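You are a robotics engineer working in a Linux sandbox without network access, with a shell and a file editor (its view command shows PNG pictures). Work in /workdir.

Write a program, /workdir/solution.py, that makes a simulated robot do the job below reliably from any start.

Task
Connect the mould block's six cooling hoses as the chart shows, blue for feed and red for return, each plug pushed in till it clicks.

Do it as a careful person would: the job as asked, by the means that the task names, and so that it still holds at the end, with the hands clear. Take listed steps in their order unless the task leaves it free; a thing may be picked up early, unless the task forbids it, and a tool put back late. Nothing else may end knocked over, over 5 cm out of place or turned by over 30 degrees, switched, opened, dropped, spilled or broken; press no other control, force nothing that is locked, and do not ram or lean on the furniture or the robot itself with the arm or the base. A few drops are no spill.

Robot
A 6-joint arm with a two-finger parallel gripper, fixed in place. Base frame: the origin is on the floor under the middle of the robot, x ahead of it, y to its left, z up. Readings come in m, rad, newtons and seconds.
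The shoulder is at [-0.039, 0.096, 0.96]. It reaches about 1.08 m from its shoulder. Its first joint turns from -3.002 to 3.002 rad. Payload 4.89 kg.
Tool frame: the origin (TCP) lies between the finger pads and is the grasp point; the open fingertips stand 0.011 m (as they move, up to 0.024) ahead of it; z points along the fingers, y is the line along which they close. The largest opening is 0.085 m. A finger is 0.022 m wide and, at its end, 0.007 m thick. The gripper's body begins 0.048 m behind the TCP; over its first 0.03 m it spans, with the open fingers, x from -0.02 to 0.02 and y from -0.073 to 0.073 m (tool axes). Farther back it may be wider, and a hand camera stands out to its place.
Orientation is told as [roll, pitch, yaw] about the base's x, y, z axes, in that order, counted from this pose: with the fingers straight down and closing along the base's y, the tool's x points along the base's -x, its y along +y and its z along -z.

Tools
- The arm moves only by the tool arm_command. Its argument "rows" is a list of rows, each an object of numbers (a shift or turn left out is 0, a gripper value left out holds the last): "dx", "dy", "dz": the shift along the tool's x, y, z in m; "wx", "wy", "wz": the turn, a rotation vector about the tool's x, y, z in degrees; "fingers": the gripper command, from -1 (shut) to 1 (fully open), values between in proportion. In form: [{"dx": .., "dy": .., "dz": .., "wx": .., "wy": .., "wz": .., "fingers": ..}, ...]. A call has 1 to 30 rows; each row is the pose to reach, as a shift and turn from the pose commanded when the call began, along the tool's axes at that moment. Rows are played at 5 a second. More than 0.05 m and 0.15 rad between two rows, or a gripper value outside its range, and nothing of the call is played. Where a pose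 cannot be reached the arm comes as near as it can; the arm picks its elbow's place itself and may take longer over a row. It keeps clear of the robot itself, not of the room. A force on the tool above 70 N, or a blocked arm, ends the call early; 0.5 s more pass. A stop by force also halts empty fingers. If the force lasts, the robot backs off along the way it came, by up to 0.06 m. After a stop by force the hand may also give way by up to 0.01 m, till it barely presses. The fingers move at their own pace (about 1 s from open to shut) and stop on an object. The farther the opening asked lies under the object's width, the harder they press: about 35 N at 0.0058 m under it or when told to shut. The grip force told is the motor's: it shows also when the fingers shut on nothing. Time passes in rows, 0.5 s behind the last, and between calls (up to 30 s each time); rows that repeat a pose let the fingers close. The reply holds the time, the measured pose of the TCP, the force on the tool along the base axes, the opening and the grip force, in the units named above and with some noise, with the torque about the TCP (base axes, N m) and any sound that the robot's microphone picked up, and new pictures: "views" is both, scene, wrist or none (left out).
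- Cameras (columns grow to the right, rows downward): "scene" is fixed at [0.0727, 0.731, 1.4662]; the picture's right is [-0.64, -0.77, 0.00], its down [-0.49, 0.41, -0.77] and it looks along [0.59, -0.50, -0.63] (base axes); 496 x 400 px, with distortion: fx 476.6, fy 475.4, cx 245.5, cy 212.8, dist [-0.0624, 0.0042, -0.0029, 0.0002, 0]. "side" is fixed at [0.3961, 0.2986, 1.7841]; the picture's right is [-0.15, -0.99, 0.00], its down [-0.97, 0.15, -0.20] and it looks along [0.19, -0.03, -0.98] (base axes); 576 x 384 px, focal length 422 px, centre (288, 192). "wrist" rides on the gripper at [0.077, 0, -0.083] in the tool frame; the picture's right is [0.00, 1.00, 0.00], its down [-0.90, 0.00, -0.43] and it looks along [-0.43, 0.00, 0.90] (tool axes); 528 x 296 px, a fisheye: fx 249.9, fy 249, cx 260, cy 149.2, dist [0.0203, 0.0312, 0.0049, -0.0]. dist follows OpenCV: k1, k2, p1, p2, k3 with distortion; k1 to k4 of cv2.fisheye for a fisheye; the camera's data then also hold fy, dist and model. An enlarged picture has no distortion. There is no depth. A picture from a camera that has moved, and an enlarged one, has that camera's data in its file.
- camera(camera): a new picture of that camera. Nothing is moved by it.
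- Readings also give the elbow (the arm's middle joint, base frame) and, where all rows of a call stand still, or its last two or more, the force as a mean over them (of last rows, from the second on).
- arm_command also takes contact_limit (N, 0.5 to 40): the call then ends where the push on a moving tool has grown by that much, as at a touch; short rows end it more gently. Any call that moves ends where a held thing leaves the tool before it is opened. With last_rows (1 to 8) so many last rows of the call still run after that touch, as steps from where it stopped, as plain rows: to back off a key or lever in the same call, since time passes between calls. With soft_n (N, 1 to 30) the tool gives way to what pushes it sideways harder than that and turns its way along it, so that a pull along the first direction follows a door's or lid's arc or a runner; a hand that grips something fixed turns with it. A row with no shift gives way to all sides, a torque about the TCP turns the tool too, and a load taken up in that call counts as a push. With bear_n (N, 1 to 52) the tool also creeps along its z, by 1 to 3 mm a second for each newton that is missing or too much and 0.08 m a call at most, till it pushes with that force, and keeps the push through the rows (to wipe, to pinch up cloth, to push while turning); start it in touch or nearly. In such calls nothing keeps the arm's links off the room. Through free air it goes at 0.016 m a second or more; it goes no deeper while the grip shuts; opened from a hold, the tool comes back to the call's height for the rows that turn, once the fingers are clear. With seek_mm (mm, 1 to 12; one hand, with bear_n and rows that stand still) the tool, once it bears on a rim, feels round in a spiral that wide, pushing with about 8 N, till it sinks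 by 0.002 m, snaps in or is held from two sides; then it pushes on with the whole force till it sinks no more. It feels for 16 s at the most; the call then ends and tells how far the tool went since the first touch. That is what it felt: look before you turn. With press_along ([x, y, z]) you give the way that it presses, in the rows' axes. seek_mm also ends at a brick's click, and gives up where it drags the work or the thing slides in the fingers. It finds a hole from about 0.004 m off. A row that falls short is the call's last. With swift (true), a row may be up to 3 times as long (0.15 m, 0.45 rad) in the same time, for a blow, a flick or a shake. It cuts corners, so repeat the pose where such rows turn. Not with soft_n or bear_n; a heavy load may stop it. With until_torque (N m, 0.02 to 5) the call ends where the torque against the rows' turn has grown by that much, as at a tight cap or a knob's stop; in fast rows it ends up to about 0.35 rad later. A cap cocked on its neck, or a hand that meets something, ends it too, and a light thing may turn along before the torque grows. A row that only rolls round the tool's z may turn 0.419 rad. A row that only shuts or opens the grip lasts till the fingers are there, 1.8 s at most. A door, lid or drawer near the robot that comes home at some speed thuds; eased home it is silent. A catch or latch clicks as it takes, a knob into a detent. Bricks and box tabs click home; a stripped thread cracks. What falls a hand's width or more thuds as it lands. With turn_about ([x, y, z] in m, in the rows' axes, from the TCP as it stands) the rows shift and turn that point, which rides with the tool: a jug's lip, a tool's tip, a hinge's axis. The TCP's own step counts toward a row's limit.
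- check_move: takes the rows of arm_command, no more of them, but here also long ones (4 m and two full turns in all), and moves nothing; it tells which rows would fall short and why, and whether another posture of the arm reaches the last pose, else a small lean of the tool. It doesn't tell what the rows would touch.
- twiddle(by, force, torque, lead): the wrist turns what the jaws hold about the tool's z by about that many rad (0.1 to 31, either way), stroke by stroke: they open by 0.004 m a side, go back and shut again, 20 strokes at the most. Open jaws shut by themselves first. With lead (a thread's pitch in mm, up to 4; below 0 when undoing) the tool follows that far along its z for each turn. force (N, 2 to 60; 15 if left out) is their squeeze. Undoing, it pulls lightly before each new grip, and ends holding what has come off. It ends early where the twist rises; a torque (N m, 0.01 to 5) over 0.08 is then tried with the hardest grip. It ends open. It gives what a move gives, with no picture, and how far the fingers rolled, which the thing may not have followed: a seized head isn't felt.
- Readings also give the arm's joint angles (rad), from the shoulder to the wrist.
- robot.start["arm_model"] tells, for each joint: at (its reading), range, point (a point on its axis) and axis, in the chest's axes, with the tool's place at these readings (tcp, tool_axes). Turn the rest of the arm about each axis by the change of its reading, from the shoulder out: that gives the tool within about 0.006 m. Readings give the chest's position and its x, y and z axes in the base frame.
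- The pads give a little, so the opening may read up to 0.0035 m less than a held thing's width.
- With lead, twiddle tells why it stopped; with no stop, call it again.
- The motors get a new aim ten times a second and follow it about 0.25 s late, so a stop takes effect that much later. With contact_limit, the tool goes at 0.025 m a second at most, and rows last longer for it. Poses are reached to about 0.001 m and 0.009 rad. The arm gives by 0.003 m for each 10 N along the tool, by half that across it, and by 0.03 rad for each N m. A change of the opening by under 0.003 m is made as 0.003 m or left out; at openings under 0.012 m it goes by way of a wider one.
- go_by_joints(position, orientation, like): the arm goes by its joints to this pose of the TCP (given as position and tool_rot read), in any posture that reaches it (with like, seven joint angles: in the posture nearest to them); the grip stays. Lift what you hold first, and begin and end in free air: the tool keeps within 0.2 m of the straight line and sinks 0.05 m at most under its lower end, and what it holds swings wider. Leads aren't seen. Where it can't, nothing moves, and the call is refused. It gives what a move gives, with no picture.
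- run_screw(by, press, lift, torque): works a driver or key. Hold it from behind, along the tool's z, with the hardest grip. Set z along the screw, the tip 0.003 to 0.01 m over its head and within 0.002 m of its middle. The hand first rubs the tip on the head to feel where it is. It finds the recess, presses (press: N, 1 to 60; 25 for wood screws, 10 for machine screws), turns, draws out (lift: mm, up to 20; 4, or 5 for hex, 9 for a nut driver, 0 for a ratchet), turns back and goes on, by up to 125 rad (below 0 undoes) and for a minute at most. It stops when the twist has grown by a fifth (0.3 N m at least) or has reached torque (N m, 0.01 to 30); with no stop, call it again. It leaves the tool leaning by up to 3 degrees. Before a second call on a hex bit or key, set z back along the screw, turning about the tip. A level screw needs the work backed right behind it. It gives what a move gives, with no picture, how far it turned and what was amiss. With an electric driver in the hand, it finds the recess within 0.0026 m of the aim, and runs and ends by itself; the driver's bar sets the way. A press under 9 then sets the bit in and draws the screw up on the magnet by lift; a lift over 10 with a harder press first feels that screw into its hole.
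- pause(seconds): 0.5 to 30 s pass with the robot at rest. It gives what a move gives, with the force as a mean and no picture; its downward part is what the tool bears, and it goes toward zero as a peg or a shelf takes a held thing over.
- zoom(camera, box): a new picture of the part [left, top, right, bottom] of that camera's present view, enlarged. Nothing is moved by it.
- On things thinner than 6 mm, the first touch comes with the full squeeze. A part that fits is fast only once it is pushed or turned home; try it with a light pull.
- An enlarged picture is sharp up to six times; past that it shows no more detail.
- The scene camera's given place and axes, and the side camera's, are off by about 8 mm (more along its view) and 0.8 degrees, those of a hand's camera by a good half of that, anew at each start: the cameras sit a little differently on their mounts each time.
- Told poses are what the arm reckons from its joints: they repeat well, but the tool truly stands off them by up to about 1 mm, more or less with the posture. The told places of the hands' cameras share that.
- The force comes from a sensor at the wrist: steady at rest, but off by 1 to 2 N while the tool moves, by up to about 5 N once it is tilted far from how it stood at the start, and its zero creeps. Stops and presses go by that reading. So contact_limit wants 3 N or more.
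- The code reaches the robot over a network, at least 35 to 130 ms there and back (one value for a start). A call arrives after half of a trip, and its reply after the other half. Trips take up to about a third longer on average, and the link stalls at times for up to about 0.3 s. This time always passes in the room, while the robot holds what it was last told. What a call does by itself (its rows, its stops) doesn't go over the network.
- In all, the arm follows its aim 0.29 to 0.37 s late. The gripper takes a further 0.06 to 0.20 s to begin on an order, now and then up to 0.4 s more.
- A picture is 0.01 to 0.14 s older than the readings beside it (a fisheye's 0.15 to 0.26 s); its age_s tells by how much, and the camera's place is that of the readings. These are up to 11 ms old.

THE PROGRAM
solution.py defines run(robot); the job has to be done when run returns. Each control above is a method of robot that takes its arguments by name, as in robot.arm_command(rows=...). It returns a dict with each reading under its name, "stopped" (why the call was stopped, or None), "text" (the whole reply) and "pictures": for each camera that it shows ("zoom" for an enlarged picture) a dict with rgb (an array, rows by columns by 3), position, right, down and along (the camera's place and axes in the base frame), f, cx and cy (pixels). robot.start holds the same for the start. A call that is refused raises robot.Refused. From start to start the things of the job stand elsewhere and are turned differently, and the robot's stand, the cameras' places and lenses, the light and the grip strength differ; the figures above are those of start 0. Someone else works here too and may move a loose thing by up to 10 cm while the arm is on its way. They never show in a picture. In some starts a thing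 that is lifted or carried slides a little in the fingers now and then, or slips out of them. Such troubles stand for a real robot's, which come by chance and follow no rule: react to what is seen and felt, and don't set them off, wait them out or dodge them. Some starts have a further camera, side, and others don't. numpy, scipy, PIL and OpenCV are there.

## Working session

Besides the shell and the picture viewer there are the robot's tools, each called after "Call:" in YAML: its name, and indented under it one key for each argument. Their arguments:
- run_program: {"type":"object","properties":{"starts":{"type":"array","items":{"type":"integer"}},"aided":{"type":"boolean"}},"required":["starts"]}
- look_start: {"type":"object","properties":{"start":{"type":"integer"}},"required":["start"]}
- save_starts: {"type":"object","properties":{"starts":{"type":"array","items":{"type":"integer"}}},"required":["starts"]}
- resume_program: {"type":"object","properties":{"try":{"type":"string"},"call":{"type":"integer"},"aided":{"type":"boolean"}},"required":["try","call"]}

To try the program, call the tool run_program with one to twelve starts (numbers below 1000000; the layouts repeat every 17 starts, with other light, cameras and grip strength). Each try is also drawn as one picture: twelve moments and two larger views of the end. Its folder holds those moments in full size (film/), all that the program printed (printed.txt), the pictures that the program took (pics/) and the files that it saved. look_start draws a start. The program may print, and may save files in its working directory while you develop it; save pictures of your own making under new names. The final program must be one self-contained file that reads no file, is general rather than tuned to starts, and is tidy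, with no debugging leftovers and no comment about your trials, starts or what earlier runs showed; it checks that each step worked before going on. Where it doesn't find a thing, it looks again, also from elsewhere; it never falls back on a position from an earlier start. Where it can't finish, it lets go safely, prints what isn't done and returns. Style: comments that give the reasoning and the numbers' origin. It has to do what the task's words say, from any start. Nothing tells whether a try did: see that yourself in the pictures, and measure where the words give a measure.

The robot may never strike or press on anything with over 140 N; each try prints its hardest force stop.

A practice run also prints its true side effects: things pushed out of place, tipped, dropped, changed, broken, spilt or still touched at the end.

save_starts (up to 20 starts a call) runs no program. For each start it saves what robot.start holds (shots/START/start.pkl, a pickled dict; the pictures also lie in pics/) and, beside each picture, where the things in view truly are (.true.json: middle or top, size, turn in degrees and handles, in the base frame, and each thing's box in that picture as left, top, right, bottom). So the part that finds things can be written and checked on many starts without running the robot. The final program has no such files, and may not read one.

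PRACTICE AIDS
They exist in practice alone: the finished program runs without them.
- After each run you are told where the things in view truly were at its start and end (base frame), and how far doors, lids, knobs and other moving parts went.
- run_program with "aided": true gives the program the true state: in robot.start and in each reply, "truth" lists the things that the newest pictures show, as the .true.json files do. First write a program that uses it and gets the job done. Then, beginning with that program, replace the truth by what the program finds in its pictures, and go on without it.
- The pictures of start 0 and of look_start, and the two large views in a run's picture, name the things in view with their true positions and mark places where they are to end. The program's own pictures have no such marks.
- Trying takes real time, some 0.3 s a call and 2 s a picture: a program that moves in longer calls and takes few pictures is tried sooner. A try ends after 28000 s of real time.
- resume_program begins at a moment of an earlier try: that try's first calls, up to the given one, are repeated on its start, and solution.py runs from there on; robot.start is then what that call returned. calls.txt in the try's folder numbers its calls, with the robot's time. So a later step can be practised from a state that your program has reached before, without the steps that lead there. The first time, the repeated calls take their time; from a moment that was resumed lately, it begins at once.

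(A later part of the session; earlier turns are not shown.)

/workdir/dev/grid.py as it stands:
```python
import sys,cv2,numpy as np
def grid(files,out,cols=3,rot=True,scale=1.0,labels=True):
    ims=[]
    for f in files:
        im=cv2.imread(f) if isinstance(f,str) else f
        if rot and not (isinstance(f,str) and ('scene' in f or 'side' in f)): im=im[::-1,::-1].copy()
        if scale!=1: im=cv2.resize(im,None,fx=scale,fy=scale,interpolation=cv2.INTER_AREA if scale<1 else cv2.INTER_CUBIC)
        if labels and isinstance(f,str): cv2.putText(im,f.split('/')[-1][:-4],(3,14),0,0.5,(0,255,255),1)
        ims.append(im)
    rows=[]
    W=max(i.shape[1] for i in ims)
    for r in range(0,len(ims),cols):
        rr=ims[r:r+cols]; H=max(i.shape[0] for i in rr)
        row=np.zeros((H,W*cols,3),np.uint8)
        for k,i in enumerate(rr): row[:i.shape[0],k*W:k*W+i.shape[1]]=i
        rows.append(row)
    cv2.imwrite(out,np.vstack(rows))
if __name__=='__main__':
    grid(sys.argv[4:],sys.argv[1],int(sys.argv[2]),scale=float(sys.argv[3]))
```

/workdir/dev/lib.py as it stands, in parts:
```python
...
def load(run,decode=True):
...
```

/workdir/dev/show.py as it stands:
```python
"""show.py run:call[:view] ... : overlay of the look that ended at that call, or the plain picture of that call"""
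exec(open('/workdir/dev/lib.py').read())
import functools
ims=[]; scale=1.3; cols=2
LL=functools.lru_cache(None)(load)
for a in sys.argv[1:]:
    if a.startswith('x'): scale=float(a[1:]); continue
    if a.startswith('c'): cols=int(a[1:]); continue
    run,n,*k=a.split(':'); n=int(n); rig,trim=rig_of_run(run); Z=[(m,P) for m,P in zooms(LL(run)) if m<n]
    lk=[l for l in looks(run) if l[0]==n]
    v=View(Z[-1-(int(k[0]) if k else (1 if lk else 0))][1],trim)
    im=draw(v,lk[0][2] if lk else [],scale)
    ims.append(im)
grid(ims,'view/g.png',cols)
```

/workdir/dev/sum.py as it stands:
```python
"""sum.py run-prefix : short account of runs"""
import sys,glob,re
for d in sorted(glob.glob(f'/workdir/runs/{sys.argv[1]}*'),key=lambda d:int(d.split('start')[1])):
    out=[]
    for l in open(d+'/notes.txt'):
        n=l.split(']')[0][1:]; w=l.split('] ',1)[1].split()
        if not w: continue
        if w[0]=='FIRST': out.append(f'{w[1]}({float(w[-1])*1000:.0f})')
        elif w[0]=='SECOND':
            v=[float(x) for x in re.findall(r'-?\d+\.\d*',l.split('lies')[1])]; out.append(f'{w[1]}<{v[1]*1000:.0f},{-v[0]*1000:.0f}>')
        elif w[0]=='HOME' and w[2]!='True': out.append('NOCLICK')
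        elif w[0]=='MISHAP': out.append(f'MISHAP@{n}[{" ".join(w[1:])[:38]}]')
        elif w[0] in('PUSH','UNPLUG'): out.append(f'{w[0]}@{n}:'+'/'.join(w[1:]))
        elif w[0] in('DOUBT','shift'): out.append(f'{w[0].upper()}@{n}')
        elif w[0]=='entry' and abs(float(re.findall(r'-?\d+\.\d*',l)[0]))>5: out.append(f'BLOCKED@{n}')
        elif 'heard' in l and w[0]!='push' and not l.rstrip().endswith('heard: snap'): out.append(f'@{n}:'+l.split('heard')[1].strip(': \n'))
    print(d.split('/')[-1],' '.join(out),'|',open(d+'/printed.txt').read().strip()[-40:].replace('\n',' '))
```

Call:
run_program:
  starts: [0,2,7,10]
  aided: true

```text
start 0: the program ran to its end; ended at 1377 s after 784 calls; force stops 0; side effects: none; picture: runs/013_start0/film.png
truly, at the start (base frame, m): blue hose middle [0.558, 0.585, 0.745]; blue hose plug middle [0.662, 0.564, 0.748], turned 65.0 degrees; blue hose plug middle [0.641, 0.519, 0.748], turned 65.0 degrees; blue hose middle [0.575, 0.426, 0.745]; blue hose plug middle [0.682, 0.426, 0.748], turned 77.0 degrees; blue hose plug middle [0.67, 0.377, 0.748], turned 77.0 degrees; blue hose middle [0.564, 0.278, 0.745]; blue hose plug middle [0.657, 0.33, 0.748], turned 106.0 degrees; blue hose plug middle [0.671, 0.282, 0.748], turned 106.0 degrees; red hose middle [0.586, 0.205, 0.747]; red hose plug middle [0.688, 0.232, 0.748], turned 91.0 degrees; red hose plug middle [0.69, 0.182, 0.749], turned 91.0 degrees; red hose middle [0.581, 0.143, 0.748]; red hose plug middle [0.675, 0.102, 0.749], turned 54.0 degrees; red hose plug middle [0.661, 0.076, 0.748], turned 63.0 degrees; red hose middle [0.595, -0.042, 0.745]
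truly, at the end (base frame, m): blue hose middle [0.641, 0.394, 0.782]; blue hose plug middle [0.747, 0.425, 0.788], turned 90.0 degrees; blue hose plug middle [0.74, 0.375, 0.788], turned 91.0 degrees; blue hose middle [0.65, 0.423, 0.774]; blue hose plug middle [0.747, 0.514, 0.788], turned 92.0 degrees; blue hose plug middle [0.741, 0.331, 0.788], turned 89.0 degrees; blue hose middle [0.65, 0.379, 0.777]; blue hose plug middle [0.747, 0.47, 0.788], turned 91.0 degrees; blue hose plug middle [0.742, 0.286, 0.788], turned 89.0 degrees; red hose middle [0.668, 0.142, 0.745]; red hose plug middle [0.687, 0.244, 0.749], turned 155.0 degrees; red hose plug middle [0.726, 0.232, 0.749], turned 160.0 degrees; red hose middle [0.645, 0.14, 0.776]; red hose plug middle [0.743, 0.195, 0.788], turned 92.0 degrees; red hose plug middle [0.747, 0.085, 0.788], turned 89.0 degrees; red hose middle [0.663, 0.117, 0.773]
Not done: the red hose from F to 5.

start 2: the program ran to its end; ended at 1410 s after 831 calls; force stops 1, the hardest at 113 N; side effects: none; picture: runs/013_start2/film.png
truly, at the start (base frame, m): blue hose middle [0.644, 0.447, 0.745]; blue hose plug middle [0.744, 0.482, 0.748], turned 96.0 degrees; blue hose plug middle [0.75, 0.433, 0.748], turned 96.0 degrees; blue hose middle [0.66, 0.349, 0.745]; blue hose plug middle [0.765, 0.369, 0.748], turned 87.0 degrees; blue hose plug middle [0.762, 0.319, 0.748], turned 87.0 degrees; blue hose middle [0.745, 0.245, 0.748]; blue hose plug middle [0.84, 0.286, 0.748], turned 101.0 degrees; blue hose plug middle [0.85, 0.255, 0.748], turned 106.0 degrees; red hose middle [0.773, 0.195, 0.748]; red hose plug middle [0.877, 0.172, 0.749], turned 65.0 degrees; red hose plug middle [0.855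, 0.128, 0.748], turned 65.0 degrees; red hose middle [0.717, 0.081, 0.745]; red hose plug middle [0.823, 0.072, 0.748], turned 72.0 degrees; red hose plug middle [0.807, 0.024, 0.748], turned 72.0 degrees; red hose middle [0.646, -0.087, 0.745]
truly, at the end (base frame, m): blue hose middle [0.805, 0.319, 0.78]; blue hose plug middle [0.897, 0.419, 0.788], turned 92.0 degrees; blue hose plug middle [0.895, 0.22, 0.788], turned 89.0 degrees; blue hose middle [0.793, 0.334, 0.792]; blue hose plug middle [0.897, 0.375, 0.788], turned 91.0 degrees; blue hose plug middle [0.894, 0.309, 0.788], turned 91.0 degrees; blue hose middle [0.805, 0.36, 0.774]; blue hose plug middle [0.897, 0.464, 0.788], turned 92.0 degrees; blue hose plug middle [0.895, 0.265, 0.788], turned 88.0 degrees; red hose middle [0.839, 0.389, 0.767]; red hose plug middle [0.848, 0.286, 0.749], turned -162.0 degrees; red hose plug middle [0.886, 0.297, 0.749], turned -169.0 degrees; red hose middle [0.81, 0.059, 0.78]; red hose plug middle [0.896, 0.173, 0.788], turned 93.0 degrees; red hose plug middle [0.897, -0.054, 0.788], turned 87.0 degrees; red hose middle [0.797, 0.091, 0.777]
Not done: the red hose from F to 5.

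start 7: the program ran to its end; ended at 1607 s after 924 calls; force stops 0; side effects: none; picture: runs/013_start7/film.png
truly, at the start (base frame, m): blue hose middle [0.608, 0.624, 0.745]; blue hose plug middle [0.714, 0.627, 0.748], turned 78.0 degrees; blue hose plug middle [0.704, 0.578, 0.748], turned 78.0 degrees; blue hose middle [0.657, 0.464, 0.745]; blue hose plug middle [0.746, 0.521, 0.748], turned 108.0 degrees; blue hose plug middle [0.763, 0.474, 0.748], turned 109.0 degrees; blue hose middle [0.673, 0.466, 0.752]; blue hose plug middle [0.736, 0.384, 0.749], turned 26.0 degrees; blue hose plug middle [0.717, 0.371, 0.749], turned 37.0 degrees; red hose middle [0.619, 0.274, 0.745]; red hose plug middle [0.71, 0.329, 0.748], turned 107.0 degrees; red hose plug middle [0.725, 0.281, 0.748], turned 108.0 degrees; red hose middle [0.653, 0.188, 0.745]; red hose plug middle [0.752, 0.228, 0.748], turned 98.0 degrees; red hose plug middle [0.759, 0.178, 0.748], turned 99.0 degrees; red hose middle [0.591, 0.102, 0.745]
truly, at the end (base frame, m): blue hose middle [0.705, 0.519, 0.772]; blue hose plug middle [0.797, 0.614, 0.788], turned 92.0 degrees; blue hose plug middle [0.797, 0.423, 0.788], turned 88.0 degrees; blue hose middle [0.705, 0.471, 0.774]; blue hose plug middle [0.797, 0.569, 0.788], turned 92.0 degrees; blue hose plug middle [0.797, 0.378, 0.788], turned 89.0 degrees; blue hose middle [0.682, 0.493, 0.776]; blue hose plug middle [0.797, 0.525, 0.788], turned 89.0 degrees; blue hose plug middle [0.737, 0.376, 0.751], turned 42.0 degrees; red hose middle [0.699, 0.22, 0.779]; red hose plug middle [0.797, 0.287, 0.788], turned 93.0 degrees; red hose plug middle [0.797, 0.185, 0.788], turned 90.0 degrees; red hose middle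 [0.713, 0.213, 0.774]; red hose plug middle [0.797, 0.332, 0.788], turned 93.0 degrees; red hose plug middle [0.797, 0.096, 0.788], turned 88.0 degrees; red hose middle [0.695, 0.195, 0.783]
Not done: the blue hose from 3 to A.

start 10: the program ran to its end; ended at 883 s after 464 calls; force stops 0; side effects: none; picture: runs/013_start10/film.png
truly, at the start (base frame, m): blue hose middle [0.642, 0.486, 0.745]; blue hose plug middle [0.747, 0.502, 0.748], turned 86.0 degrees; blue hose plug middle [0.743, 0.453, 0.748], turned 86.0 degrees; blue hose middle [0.589, 0.327, 0.745]; blue hose plug middle [0.69, 0.361, 0.748], turned 95.0 degrees; blue hose plug middle [0.695, 0.311, 0.748], turned 95.0 degrees; blue hose middle [0.693, 0.341, 0.752]; blue hose plug middle [0.794, 0.329, 0.748], turned 75.0 degrees; blue hose plug middle [0.781, 0.28, 0.748], turned 76.0 degrees; red hose middle [0.701, 0.146, 0.745]; red hose plug middle [0.799, 0.186, 0.748], turned 99.0 degrees; red hose plug middle [0.807, 0.136, 0.748], turned 99.0 degrees; red hose middle [0.602, 0.056, 0.745]; red hose plug middle [0.702, 0.091, 0.748], turned 96.0 degrees; red hose plug middle [0.707, 0.041, 0.748], turned 96.0 degrees; red hose middle [0.705, -0.124, 0.745]
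truly, at the end (base frame, m): blue hose middle [0.754, 0.324, 0.779]; blue hose plug middle [0.847, 0.42, 0.788], turned 92.0 degrees; blue hose plug middle [0.847, 0.229, 0.788], turned 88.0 degrees; blue hose middle [0.743, 0.342, 0.787]; blue hose plug middle [0.847, 0.375, 0.788], turned 91.0 degrees; blue hose plug middle [0.846, 0.317, 0.788], turned 91.0 degrees; blue hose middle [0.754, 0.373, 0.775]; blue hose plug middle [0.847, 0.465, 0.788], turned 92.0 degrees; blue hose plug middle [0.847, 0.274, 0.788], turned 88.0 degrees; red hose middle [0.763, 0.064, 0.775]; red hose plug middle [0.847, 0.182, 0.788], turned 93.0 degrees; red hose plug middle [0.847, -0.054, 0.788], turned 88.0 degrees; red hose middle [0.745, 0.041, 0.78]; red hose plug middle [0.847, 0.093, 0.787], turned 90.0 degrees; red hose plug middle [0.847, -0.01, 0.788], turned 90.0 degrees; red hose middle [0.746, 0.079, 0.777]
All six hoses are connected as the chart shows.
```

```bash
cd /workdir; python3 dev/sum.py 013
```

```text
013_start0 B(75) 1<98,42> C(110) 2<138,79> A(50) DOUBT@163 3<84,35> SHIFT@169 DOUBT@187 3<130,72> SHIFT@193 DOUBT@210 3<131,74> SHIFT@216 DOUBT@233 3<131,76> SHIFT@239 3<80,127> SHIFT@257 3<62,263> SHIFT@274 @286:thud 3<91,224> 6(75) D<125,109> @364:thud NOCLICK PUSH@381:D/6.1 E(-110) 4<-134,102> SHIFT@434 @446:thud 4<-135,93> SHIFT@451 4<-133,80> MISHAP@474[something is in the fingers' way] 4<-136,80> SHIFT@482 4<-164,172> F(-110) MISHAP@533[something is in the fingers' way] 5(110) MISHAP@547[something is in the fingers' way] F(-110) SHIFT@555 MISHAP@563[stopped in row 5: the force on the too] PUSH@572:E/1.4 F(-105) MISHAP@605[something is in the fingers' way] 5(95) MISHAP@619[something is in the fingers' way] F(-105) SHIFT@627 MISHAP@635[stopped in row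 9: the force on the too] F(-105) MISHAP@648[the plug isn't where it was seen] F(-105) MISHAP@662[something is in the fingers' way] F(-105) MISHAP@674[the plug isn't where it was seen] 5(110) MISHAP@688[something is in the fingers' way] F(-105) MISHAP@702[something is in the fingers' way] PUSH@710:D/1.6 5(110) MISHAP@743[something is in the fingers' way] F(-105) MISHAP@757[something is in the fingers' way] 5(110) MISHAP@771[something is in the fingers' way] | Not done: the red hose from F to 5.
013_start2 B(75) 1<105,72> 2(-75) C<-78,107> SHIFT@109 C<-92,41> SHIFT@126 MISHAP@134[stopped in row 12: the force on the to] @138:thud PUSH@143:B/2.6 C<-129,92> SHIFT@170 C<-129,123> SHIFT@187 C<-124,98> SHIFT@204 PUSH@221:1/1.4 C<-120,93> SHIFT@248 C<-127,89> SHIFT@265 C<-128,88> SHIFT@282 C<-174,71> SHIFT@299 C<-161,116> SHIFT@317 C<-170,132> 3(-65) MISHAP@367[something is in the fingers' way] 3(-65) SHIFT@375 A(110) 3<110,62> SHIFT@422 3<106,56> SHIFT@439 3<151,140> 6(75) BLOCKED@506 D<99,42> 4(70) E<100,43> SHIFT@578 MISHAP@587[stopped in row 8: the force on the too] E<12,41> SHIFT@596 E<50,57> DOUBT@640 DOUBT@646 DOUBT@658 DOUBT@670 DOUBT@682 DOUBT@694 DOUBT@706 DOUBT@718 DOUBT@730 DOUBT@742 DOUBT@754 DOUBT@766 DOUBT@778 DOUBT@790 DOUBT@802 DOUBT@814 | Not done: the red hose from F to 5.
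013_start7 1(-55) B<-52,29> MISHAP@56[the plug isn't where it was seen] B<-52,29> SHIFT@64 B<-76,28> SHIFT@81 @92:thud B<-82,32> SHIFT@98 @109:thud B<-137,78> 2(-75) DOUBT@170 DOUBT@176 DOUBT@188 C<-98,112> SHIFT@200 C<-127,136> SHIFT@217 C<-131,126> SHIFT@234 C<-128,120> SHIFT@251 C<-132,113> SHIFT@268 C<-142,130> DOUBT@312 A(50) SHIFT@318 MISHAP@326[stopped in row 5: the force on the too] DOUBT@335 DOUBT@341 1<192,13> MISHAP@357[the plug isn't where it was seen] DOUBT@365 A(45) MISHAP@377[something is in the fingers' way] DOUBT@385 PUSH@391:B/1.3 DOUBT@417 PUSH@423:2/1.4 A(55) MISHAP@456[something is in the fingers' way] DOUBT@464 A(50) MISHAP@476[something is in the fingers' way] A(50) MISHAP@490[something is in the fingers' way] 3(-55) SHIFT@498 MISHAP@506[stopped in row 17: the force on the to] PUSH@515:2/2.0 PUSH@542:C/1.8 3(-55) DOUBT@597 A<-98,52> SHIFT@603 DOUBT@621 A<-152,78> SHIFT@627 6(75) D<97,34> E(-75) 4<-98,48> 5(110) F<137,115> SHIFT@789 F<128,126> SHIFT@806 F<119,131> SHIFT@823 F<128,125> SHIFT@840 F<152,99> SHIFT@857 F<166,94> SHIFT@874 F<195,89> | Not done: the blue hose from 3 to A.
013_start10 B(75) 1<100,39> 2(-75) C<-87,41> A(50) DOUBT@163 3<87,33> SHIFT@169 DOUBT@187 3<146,91> SHIFT@193 3<151,184> D(-75) 6<-97,38> BLOCKED@284 4(75) E<107,56> SHIFT@323 E<194,136> 5(105) SHIFT@369 5(105) DOUBT@415 DOUBT@421 F<102,130> BLOCKED@448 |  hoses are connected as the chart shows.
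```

```bash
cd /workdir && grep -n "stopped" runs/013_start2/notes.txt | grep -v "changed by as much" | cut -c1-260; grep -B7 -A3 "over 70\|above 70\|blocked" runs/013_start2/notes.txt | cut -c1-200 | head -30; echo; grep -h -A6 -B3 "entry True\|entry \[ *-[5-9]\|entry \[ *-1[0-9]" runs/013_start10/notes.txt runs/013_start2/notes.txt | cut -c1-140 | head -50; grep -B3 "MISHAP" runs/013_start7/notes.txt | head -5 | cut -c1-150
```

```text
63:[138]     t=244.5 F=[0.0, -2.5, 3.6] w=0.0667 stopped in row 4: the force on the tool passed its limit at 113 N (the readings are from after the stop); the commanded pose is now the measured one heard: thud

[276] descent False -2.5 [-2.1  1.1  4.5]
[282] held [-0.001   0.0001  0.0176  0.2225 -0.0109] 0.44 [0.44 0.44 0.44]
[282] mouth 6 [0.0001 0.1    0.1   ] 1.0
[284] entry [-5.32 -0.2   3.19]
[285]     t=542.2 F=[-14.7, 0.18, 4.06] w=0.0168  heard: snap
[285] push 0.019 [-14.09  -1.03   4.17] 16.7 heard: snap
[289] HOME 6 True
[295] LOOK bA? bB? bC? rD6 roo roo
[295]   option 4 [ 0.8037 -0.0941  0.7493] cost 1.5 room 17.0 landing 0.075 11.1 under 0.0
[295]   option E [ 0.7776 -0.0512  0.7495] cost 2.1 room 10.7 landing -0.075 11.5 under 0.0
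--
[439] descent False -0.9 [ 0.   0.6 -0.4]
[446] held [-0.0054  0.0003  0.0194  0.4114  0.0073] 0.43 [0.43 0.43 0.39]
[446] mouth F [0.0001 0.25   0.1   ] 0.99
[448] entry [-6.11  0.23  2.43]
[449]     t=862.8 F=[-17.99, 0.0, 3.35] w=0.0168  heard: snap
[449] push 0.019 [-18.19  -0.25   3.41] 13.2 heard: snap
[453] HOME F True
[459] LOOK bA? bB? bC? rD6 rE4 rF5
[465] LOOK b1B b2C b3A rDE rF?
--
[496] descent False -2.4 [-0.6  0.9  3.5]
[504] held [-0.0041  0.0005  0.0175  0.1664  0.009 ] 0.35 [0.35 0.35 0.35]
[504] mouth 6 [-0.0008  0.7     0.4   ] 0.94
[506] entry [-10.47   0.85   2.76]
[508] held [-0.005  -0.0003  0.0201  0.2338 -0.0035] 0.39 [0.39 0.39 0.39]
[508] mouth 6 [-0.0001  0.1     0.25  ] 0.93
[510] entry [-0.5  -0.47 -0.46]
[511] push 0.019 [-18.9    0.02   3.26] 13.9 
[512] push 0.0215 [-24.4   -0.67   3.71] 14.4 
[513]     t=911.7 F=[-18.67, 0.12, 1.74] w=0.0168  heard: snap
[52] LOOK b1o boo boo roo ro?
[52] SECOND B lies [-0.029  -0.0515 -0.0389] -0.07 -0.01 0.58
[56] refit [ 0.2611  0.3044 -0.2936] -0.007 -0.0 0.07
[56] MISHAP the plug isn't where it was seen
--
```

```bash
cd /workdir && python3 dev/show.py 013_start10:163 013_start0:163 013_start2:109 013_start7:170 013_start7:200 013_start0:434 x1.15 c3
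```

```text
(no output)
```

View /workdir/view/g.png

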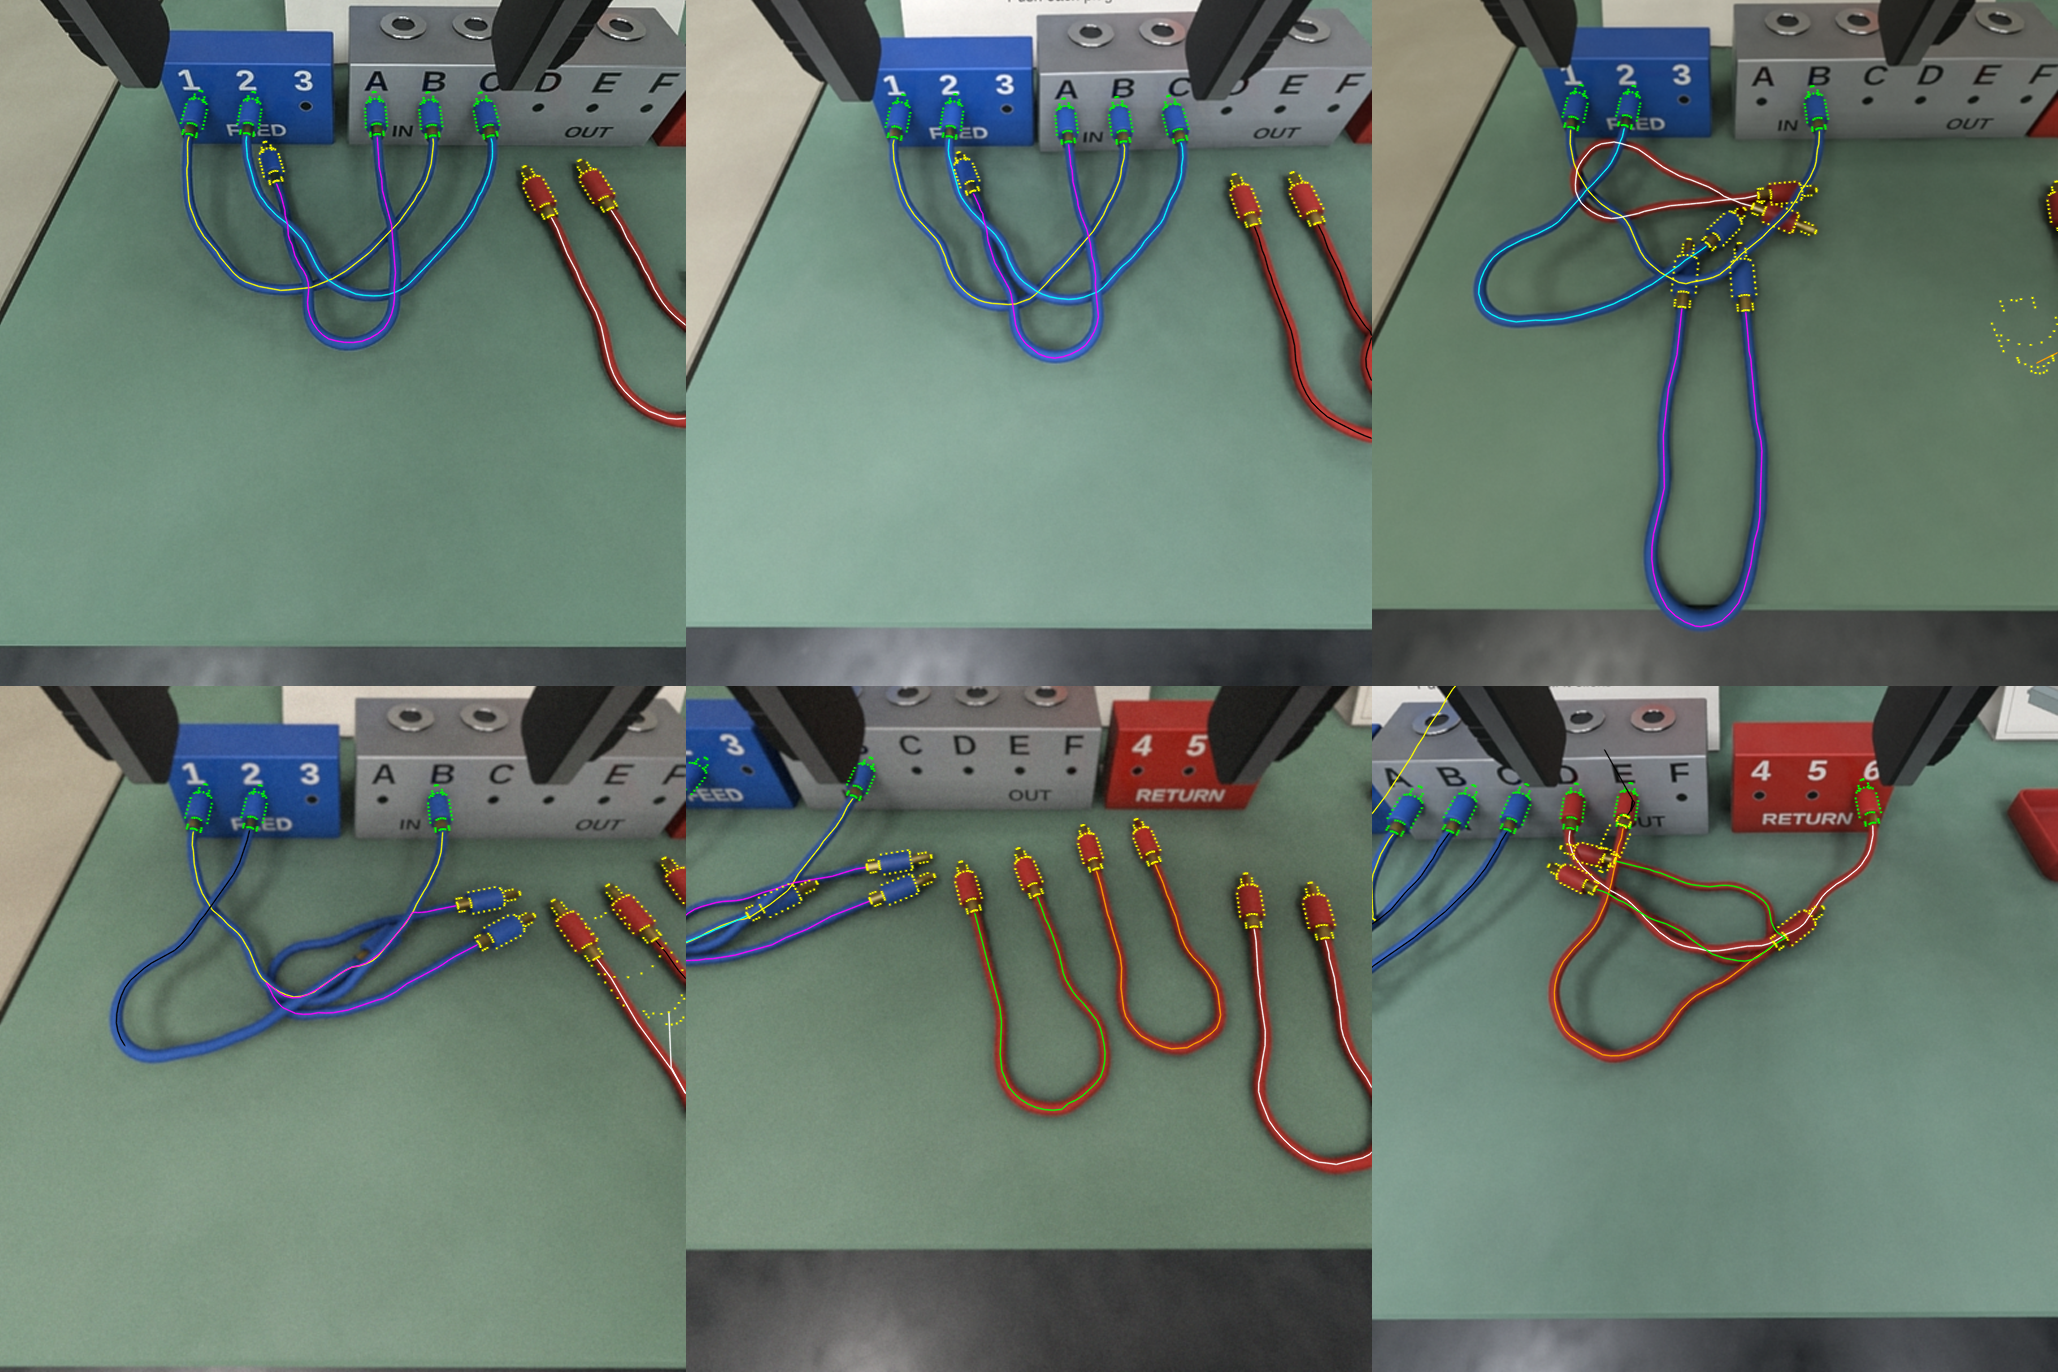

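```bash
cd /workdir && sed -n 56,66p runs/013_start2/notes.txt | cut -c1-200; grep -A14 "^\[12[0-9]\] LOOK\|^\[13[0-9]\] LOOK" runs/013_start10/notes.txt | cut -c1-130 | head -16; grep "option" runs/013_start2/notes.txt | sed -n 1,10p | cut -c1-130; python3 - <<'EOF'
exec(open('/workdir/dev/lib.py').read())
L=load('013_start2',False)
for n,name,a,o in L[128:139]:
    if name=='arm_command': print(n,o['t'],o['position'],o['tool_rot'],o['width'],o['ft_force'],len(a['rows']),a['rows'][0].get('fingers'),a.get('contact_limit'))
L=load('013_start10',False)
for n,name,a,o in L[134:150]:
    if name=='arm_command': print(n,o['t'],o['position'],o['tool_rot'],o['width'])
EOF
python3 dev/show.py 013_start2:126 013_start2:143 013_start7:56 013_start2:78 x1.0 c4
```

```text
[114] descent False -0.6 [ 0.4 -0.2  0. ]
[126] LOOK b1B b2o boo roo ro?
[126] SECOND C lies [-0.0409 -0.0917 -0.0374] -0.47 -0.19 0.59
[126] shift 10 4.3 142 [(np.float64(4.5), array([-0.0901, -0.0905,  0.    ]), 0.5)]
[131] descent False -0.7 [0.1 0.  0.1]
[134]     t=239.0 F=[4.0, 1.6, 0.0] w=0.0059 stopped in row 12: the force on the tool changed by as much as was asked; the commanded pose now lies on the row's line, as far along as the tool got
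[134] MISHAP stopped in row 12: the force on the tool changed by as much as was asked; the commanded pose now lies on the row's line, as far along as the tool got
[138]     t=244.5 F=[0.0, -2.5, 3.6] w=0.0667 stopped in row 4: the force on the tool passed its limit at 113 N (the readings are from after the stop); the commanded pose is now the measured one heard
[143] LOOK bB? bo? ro? ro? roo
[143] PUSH B 2.6
[147] refit [0. 0. 0.] 0.0 0.01 0.78
[134] LOOK b1B b2C boo roo
[134]   option 3 [0.6892 0.3493 0.7503] cost 6.4 room 6.9 landing -0.05 -0.6 under 0.0
[134]   option A [0.6927 0.3107 0.7499] cost 6.1 room 6.7 landing 0.05 -0.4 under 0.0
[134] FIRST A [0.6927 0.3107 0.7499] 0.05
[138] refit [-0.0382  0.1106  0.0864] 0.0 -0.01 0.91
[138] hold 0.0 6.6 0.0288 [-0.0038  0.0001  0.0195] 0.26
[140] descent False -1.9 [-1.9  0.1  4.5]
[148] held [-0.0052  0.      0.0199  0.2458 -0.0068] 0.55 [0.55 0.55 0.55]
[148] mouth A [0.0001 0.1    0.25  ] 0.99
[150] entry [-0.17 -0.09  0.04]
[151] push 0.019 [-17.85  -2.23   2.66] 13.1 
[152] push 0.0215 [-23.18  -3.39   4.07] 13.7 
[153]     t=290.4 F=[-19.08, -2.08, 1.71] w=0.0168  heard: snap
[153] push 0.024 [-18.98  -2.47   2.05] 18.2 heard: snap
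[157] HOME A True
[23]   option B [0.7458 0.4318 0.7488] cost 2.3 room 16.7 landing 0.11 11.9 under 0.0
[23]   option 1 [0.7613 0.3681 0.7489] cost 1.8 room 16.8 landing -0.075 11.5 under 0.0
[23]   option 1 [0.7404 0.4815 0.7489] cost 1.7 room 16.7 landing -0.075 11.5 under 0.0
[23]   option 1 [0.8367 0.285  0.7483] cost 2.2 room 4.7 landing -0.075 11.5 under 0.0
[23]   option B [0.7586 0.3182 0.749 ] cost 1.6 room 16.8 landing 0.11 11.9 under 0.0
[23]   option B [0.8467 0.2532 0.7482] cost 1.0 room 4.3 landing 0.075 11.5 under 0.0
[79]   option C [0.7459 0.4319 0.7489] cost 5.3 room 8.4 landing 0.11 1.4 under 0.0
[79]   option 2 [0.7402 0.4815 0.7492] cost 1.8 room 16.5 landing -0.075 10.5 under 0.0
[79]   option 2 [0.7611 0.3682 0.7492] cost 5.5 room 1.5 landing -0.075 10.5 under 0.0
[79]   option C [0.7589 0.3276 0.7494] cost 5.2 room 4.5 landing 0.11 1.4 under 0.0
128 228.9 [0.7968, 0.358, 0.8294] [-0.003, -0.054, -0.398] 0.0191 [0.3, 0.2, 0.2] 4 None 6
129 229.8 [0.7968, 0.358, 0.8295] [-0.003, -0.054, -0.398] 0.0191 [-0.1, 0.2, 0.2] 1 -0.5529411764705883 None
130 233.3 [0.7993, 0.3569, 0.773] [-0.003, -0.054, -0.398] 0.0191 [0.1, 0.0, 0.1] 14 None 6
131 234.3 [0.7994, 0.3568, 0.7747] [-0.003, -0.054, -0.398] 0.0191 [0.2, -0.2, 0.3] 2 None None
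132 236.0 [0.7994, 0.3568, 0.7747] [-0.003, -0.054, -0.398] 0.0059 [0.3, -0.3, 0.1] 3 -1.0 None
133 239.0 [0.7736, 0.3297, 0.7843] [0.002, -0.054, -0.239] 0.0059 [4.0, 1.6, 0.0] 30 None 6
134 240.7 [0.7732, 0.3306, 0.7832] [-0.005, -0.058, -0.228] 0.0182 [4.5, 2.0, 0.7] 3 -0.5764705882352942 None
135 242.0 [0.7719, 0.3307, 0.8122] [-0.005, -0.058, -0.228] 0.0182 [4.5, 1.4, -1.6] 3 None None
136 243.3 [0.7743, 0.3294, 0.8798] [0.002, -0.078, -0.223] 0.0175 [29.5, -1.2, -20.9] 3 None None
137 244.5 [0.8012, 0.3123, 0.9258] [0.171, -0.001, -0.108] 0.0667 [0.0, -2.5, 3.6] 7 1.0 None
134 247.6 [0.6498, 0.3065, 0.8826] [0.002, -0.284, 0.1] 0.0293
135 248.7 [0.6634, 0.3075, 0.8346] [0.0, -0.281, 0.099] 0.0293
136 250.7 [0.6678, 0.3082, 0.8203] [0.0, -0.281, 0.099] 0.0293
138 251.8 [0.6678, 0.3082, 0.8204] [0.0, -0.281, 0.099] 0.0293
139 255.6 [0.684, 0.31, 0.7657] [0.0, -0.281, 0.099] 0.0293
140 256.7 [0.684, 0.31, 0.7657] [0.0, -0.281, 0.099] 0.0293
141 258.4 [0.6838, 0.3097, 0.7666] [0.0, -0.281, 0.099] 0.0168
142 265.2 [0.6759, 0.3097, 0.9082] [-0.004, -0.276, 0.101] 0.0168
143 271.6 [0.6827, 0.3097, 1.0476] [0.0, -0.27, 0.094] 0.0168
144 273.9 [0.7985, 0.3277, 1.0472] [-0.002, -0.274, 0.002] 0.0168
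145 277.6 [0.7991, 0.3176, 0.858] [-0.002, -0.274, 0.004] 0.0168
146 281.2 [0.7992, 0.3177, 0.8058] [-0.002, -0.272, 0.004] 0.0168
148 283.6 [0.8126, 0.3175, 0.8069] [0.0, -0.251, 0.002] 0.0168
149 285.5 [0.8227, 0.3175, 0.807] [0.0, -0.251, 0.002] 0.0168
```

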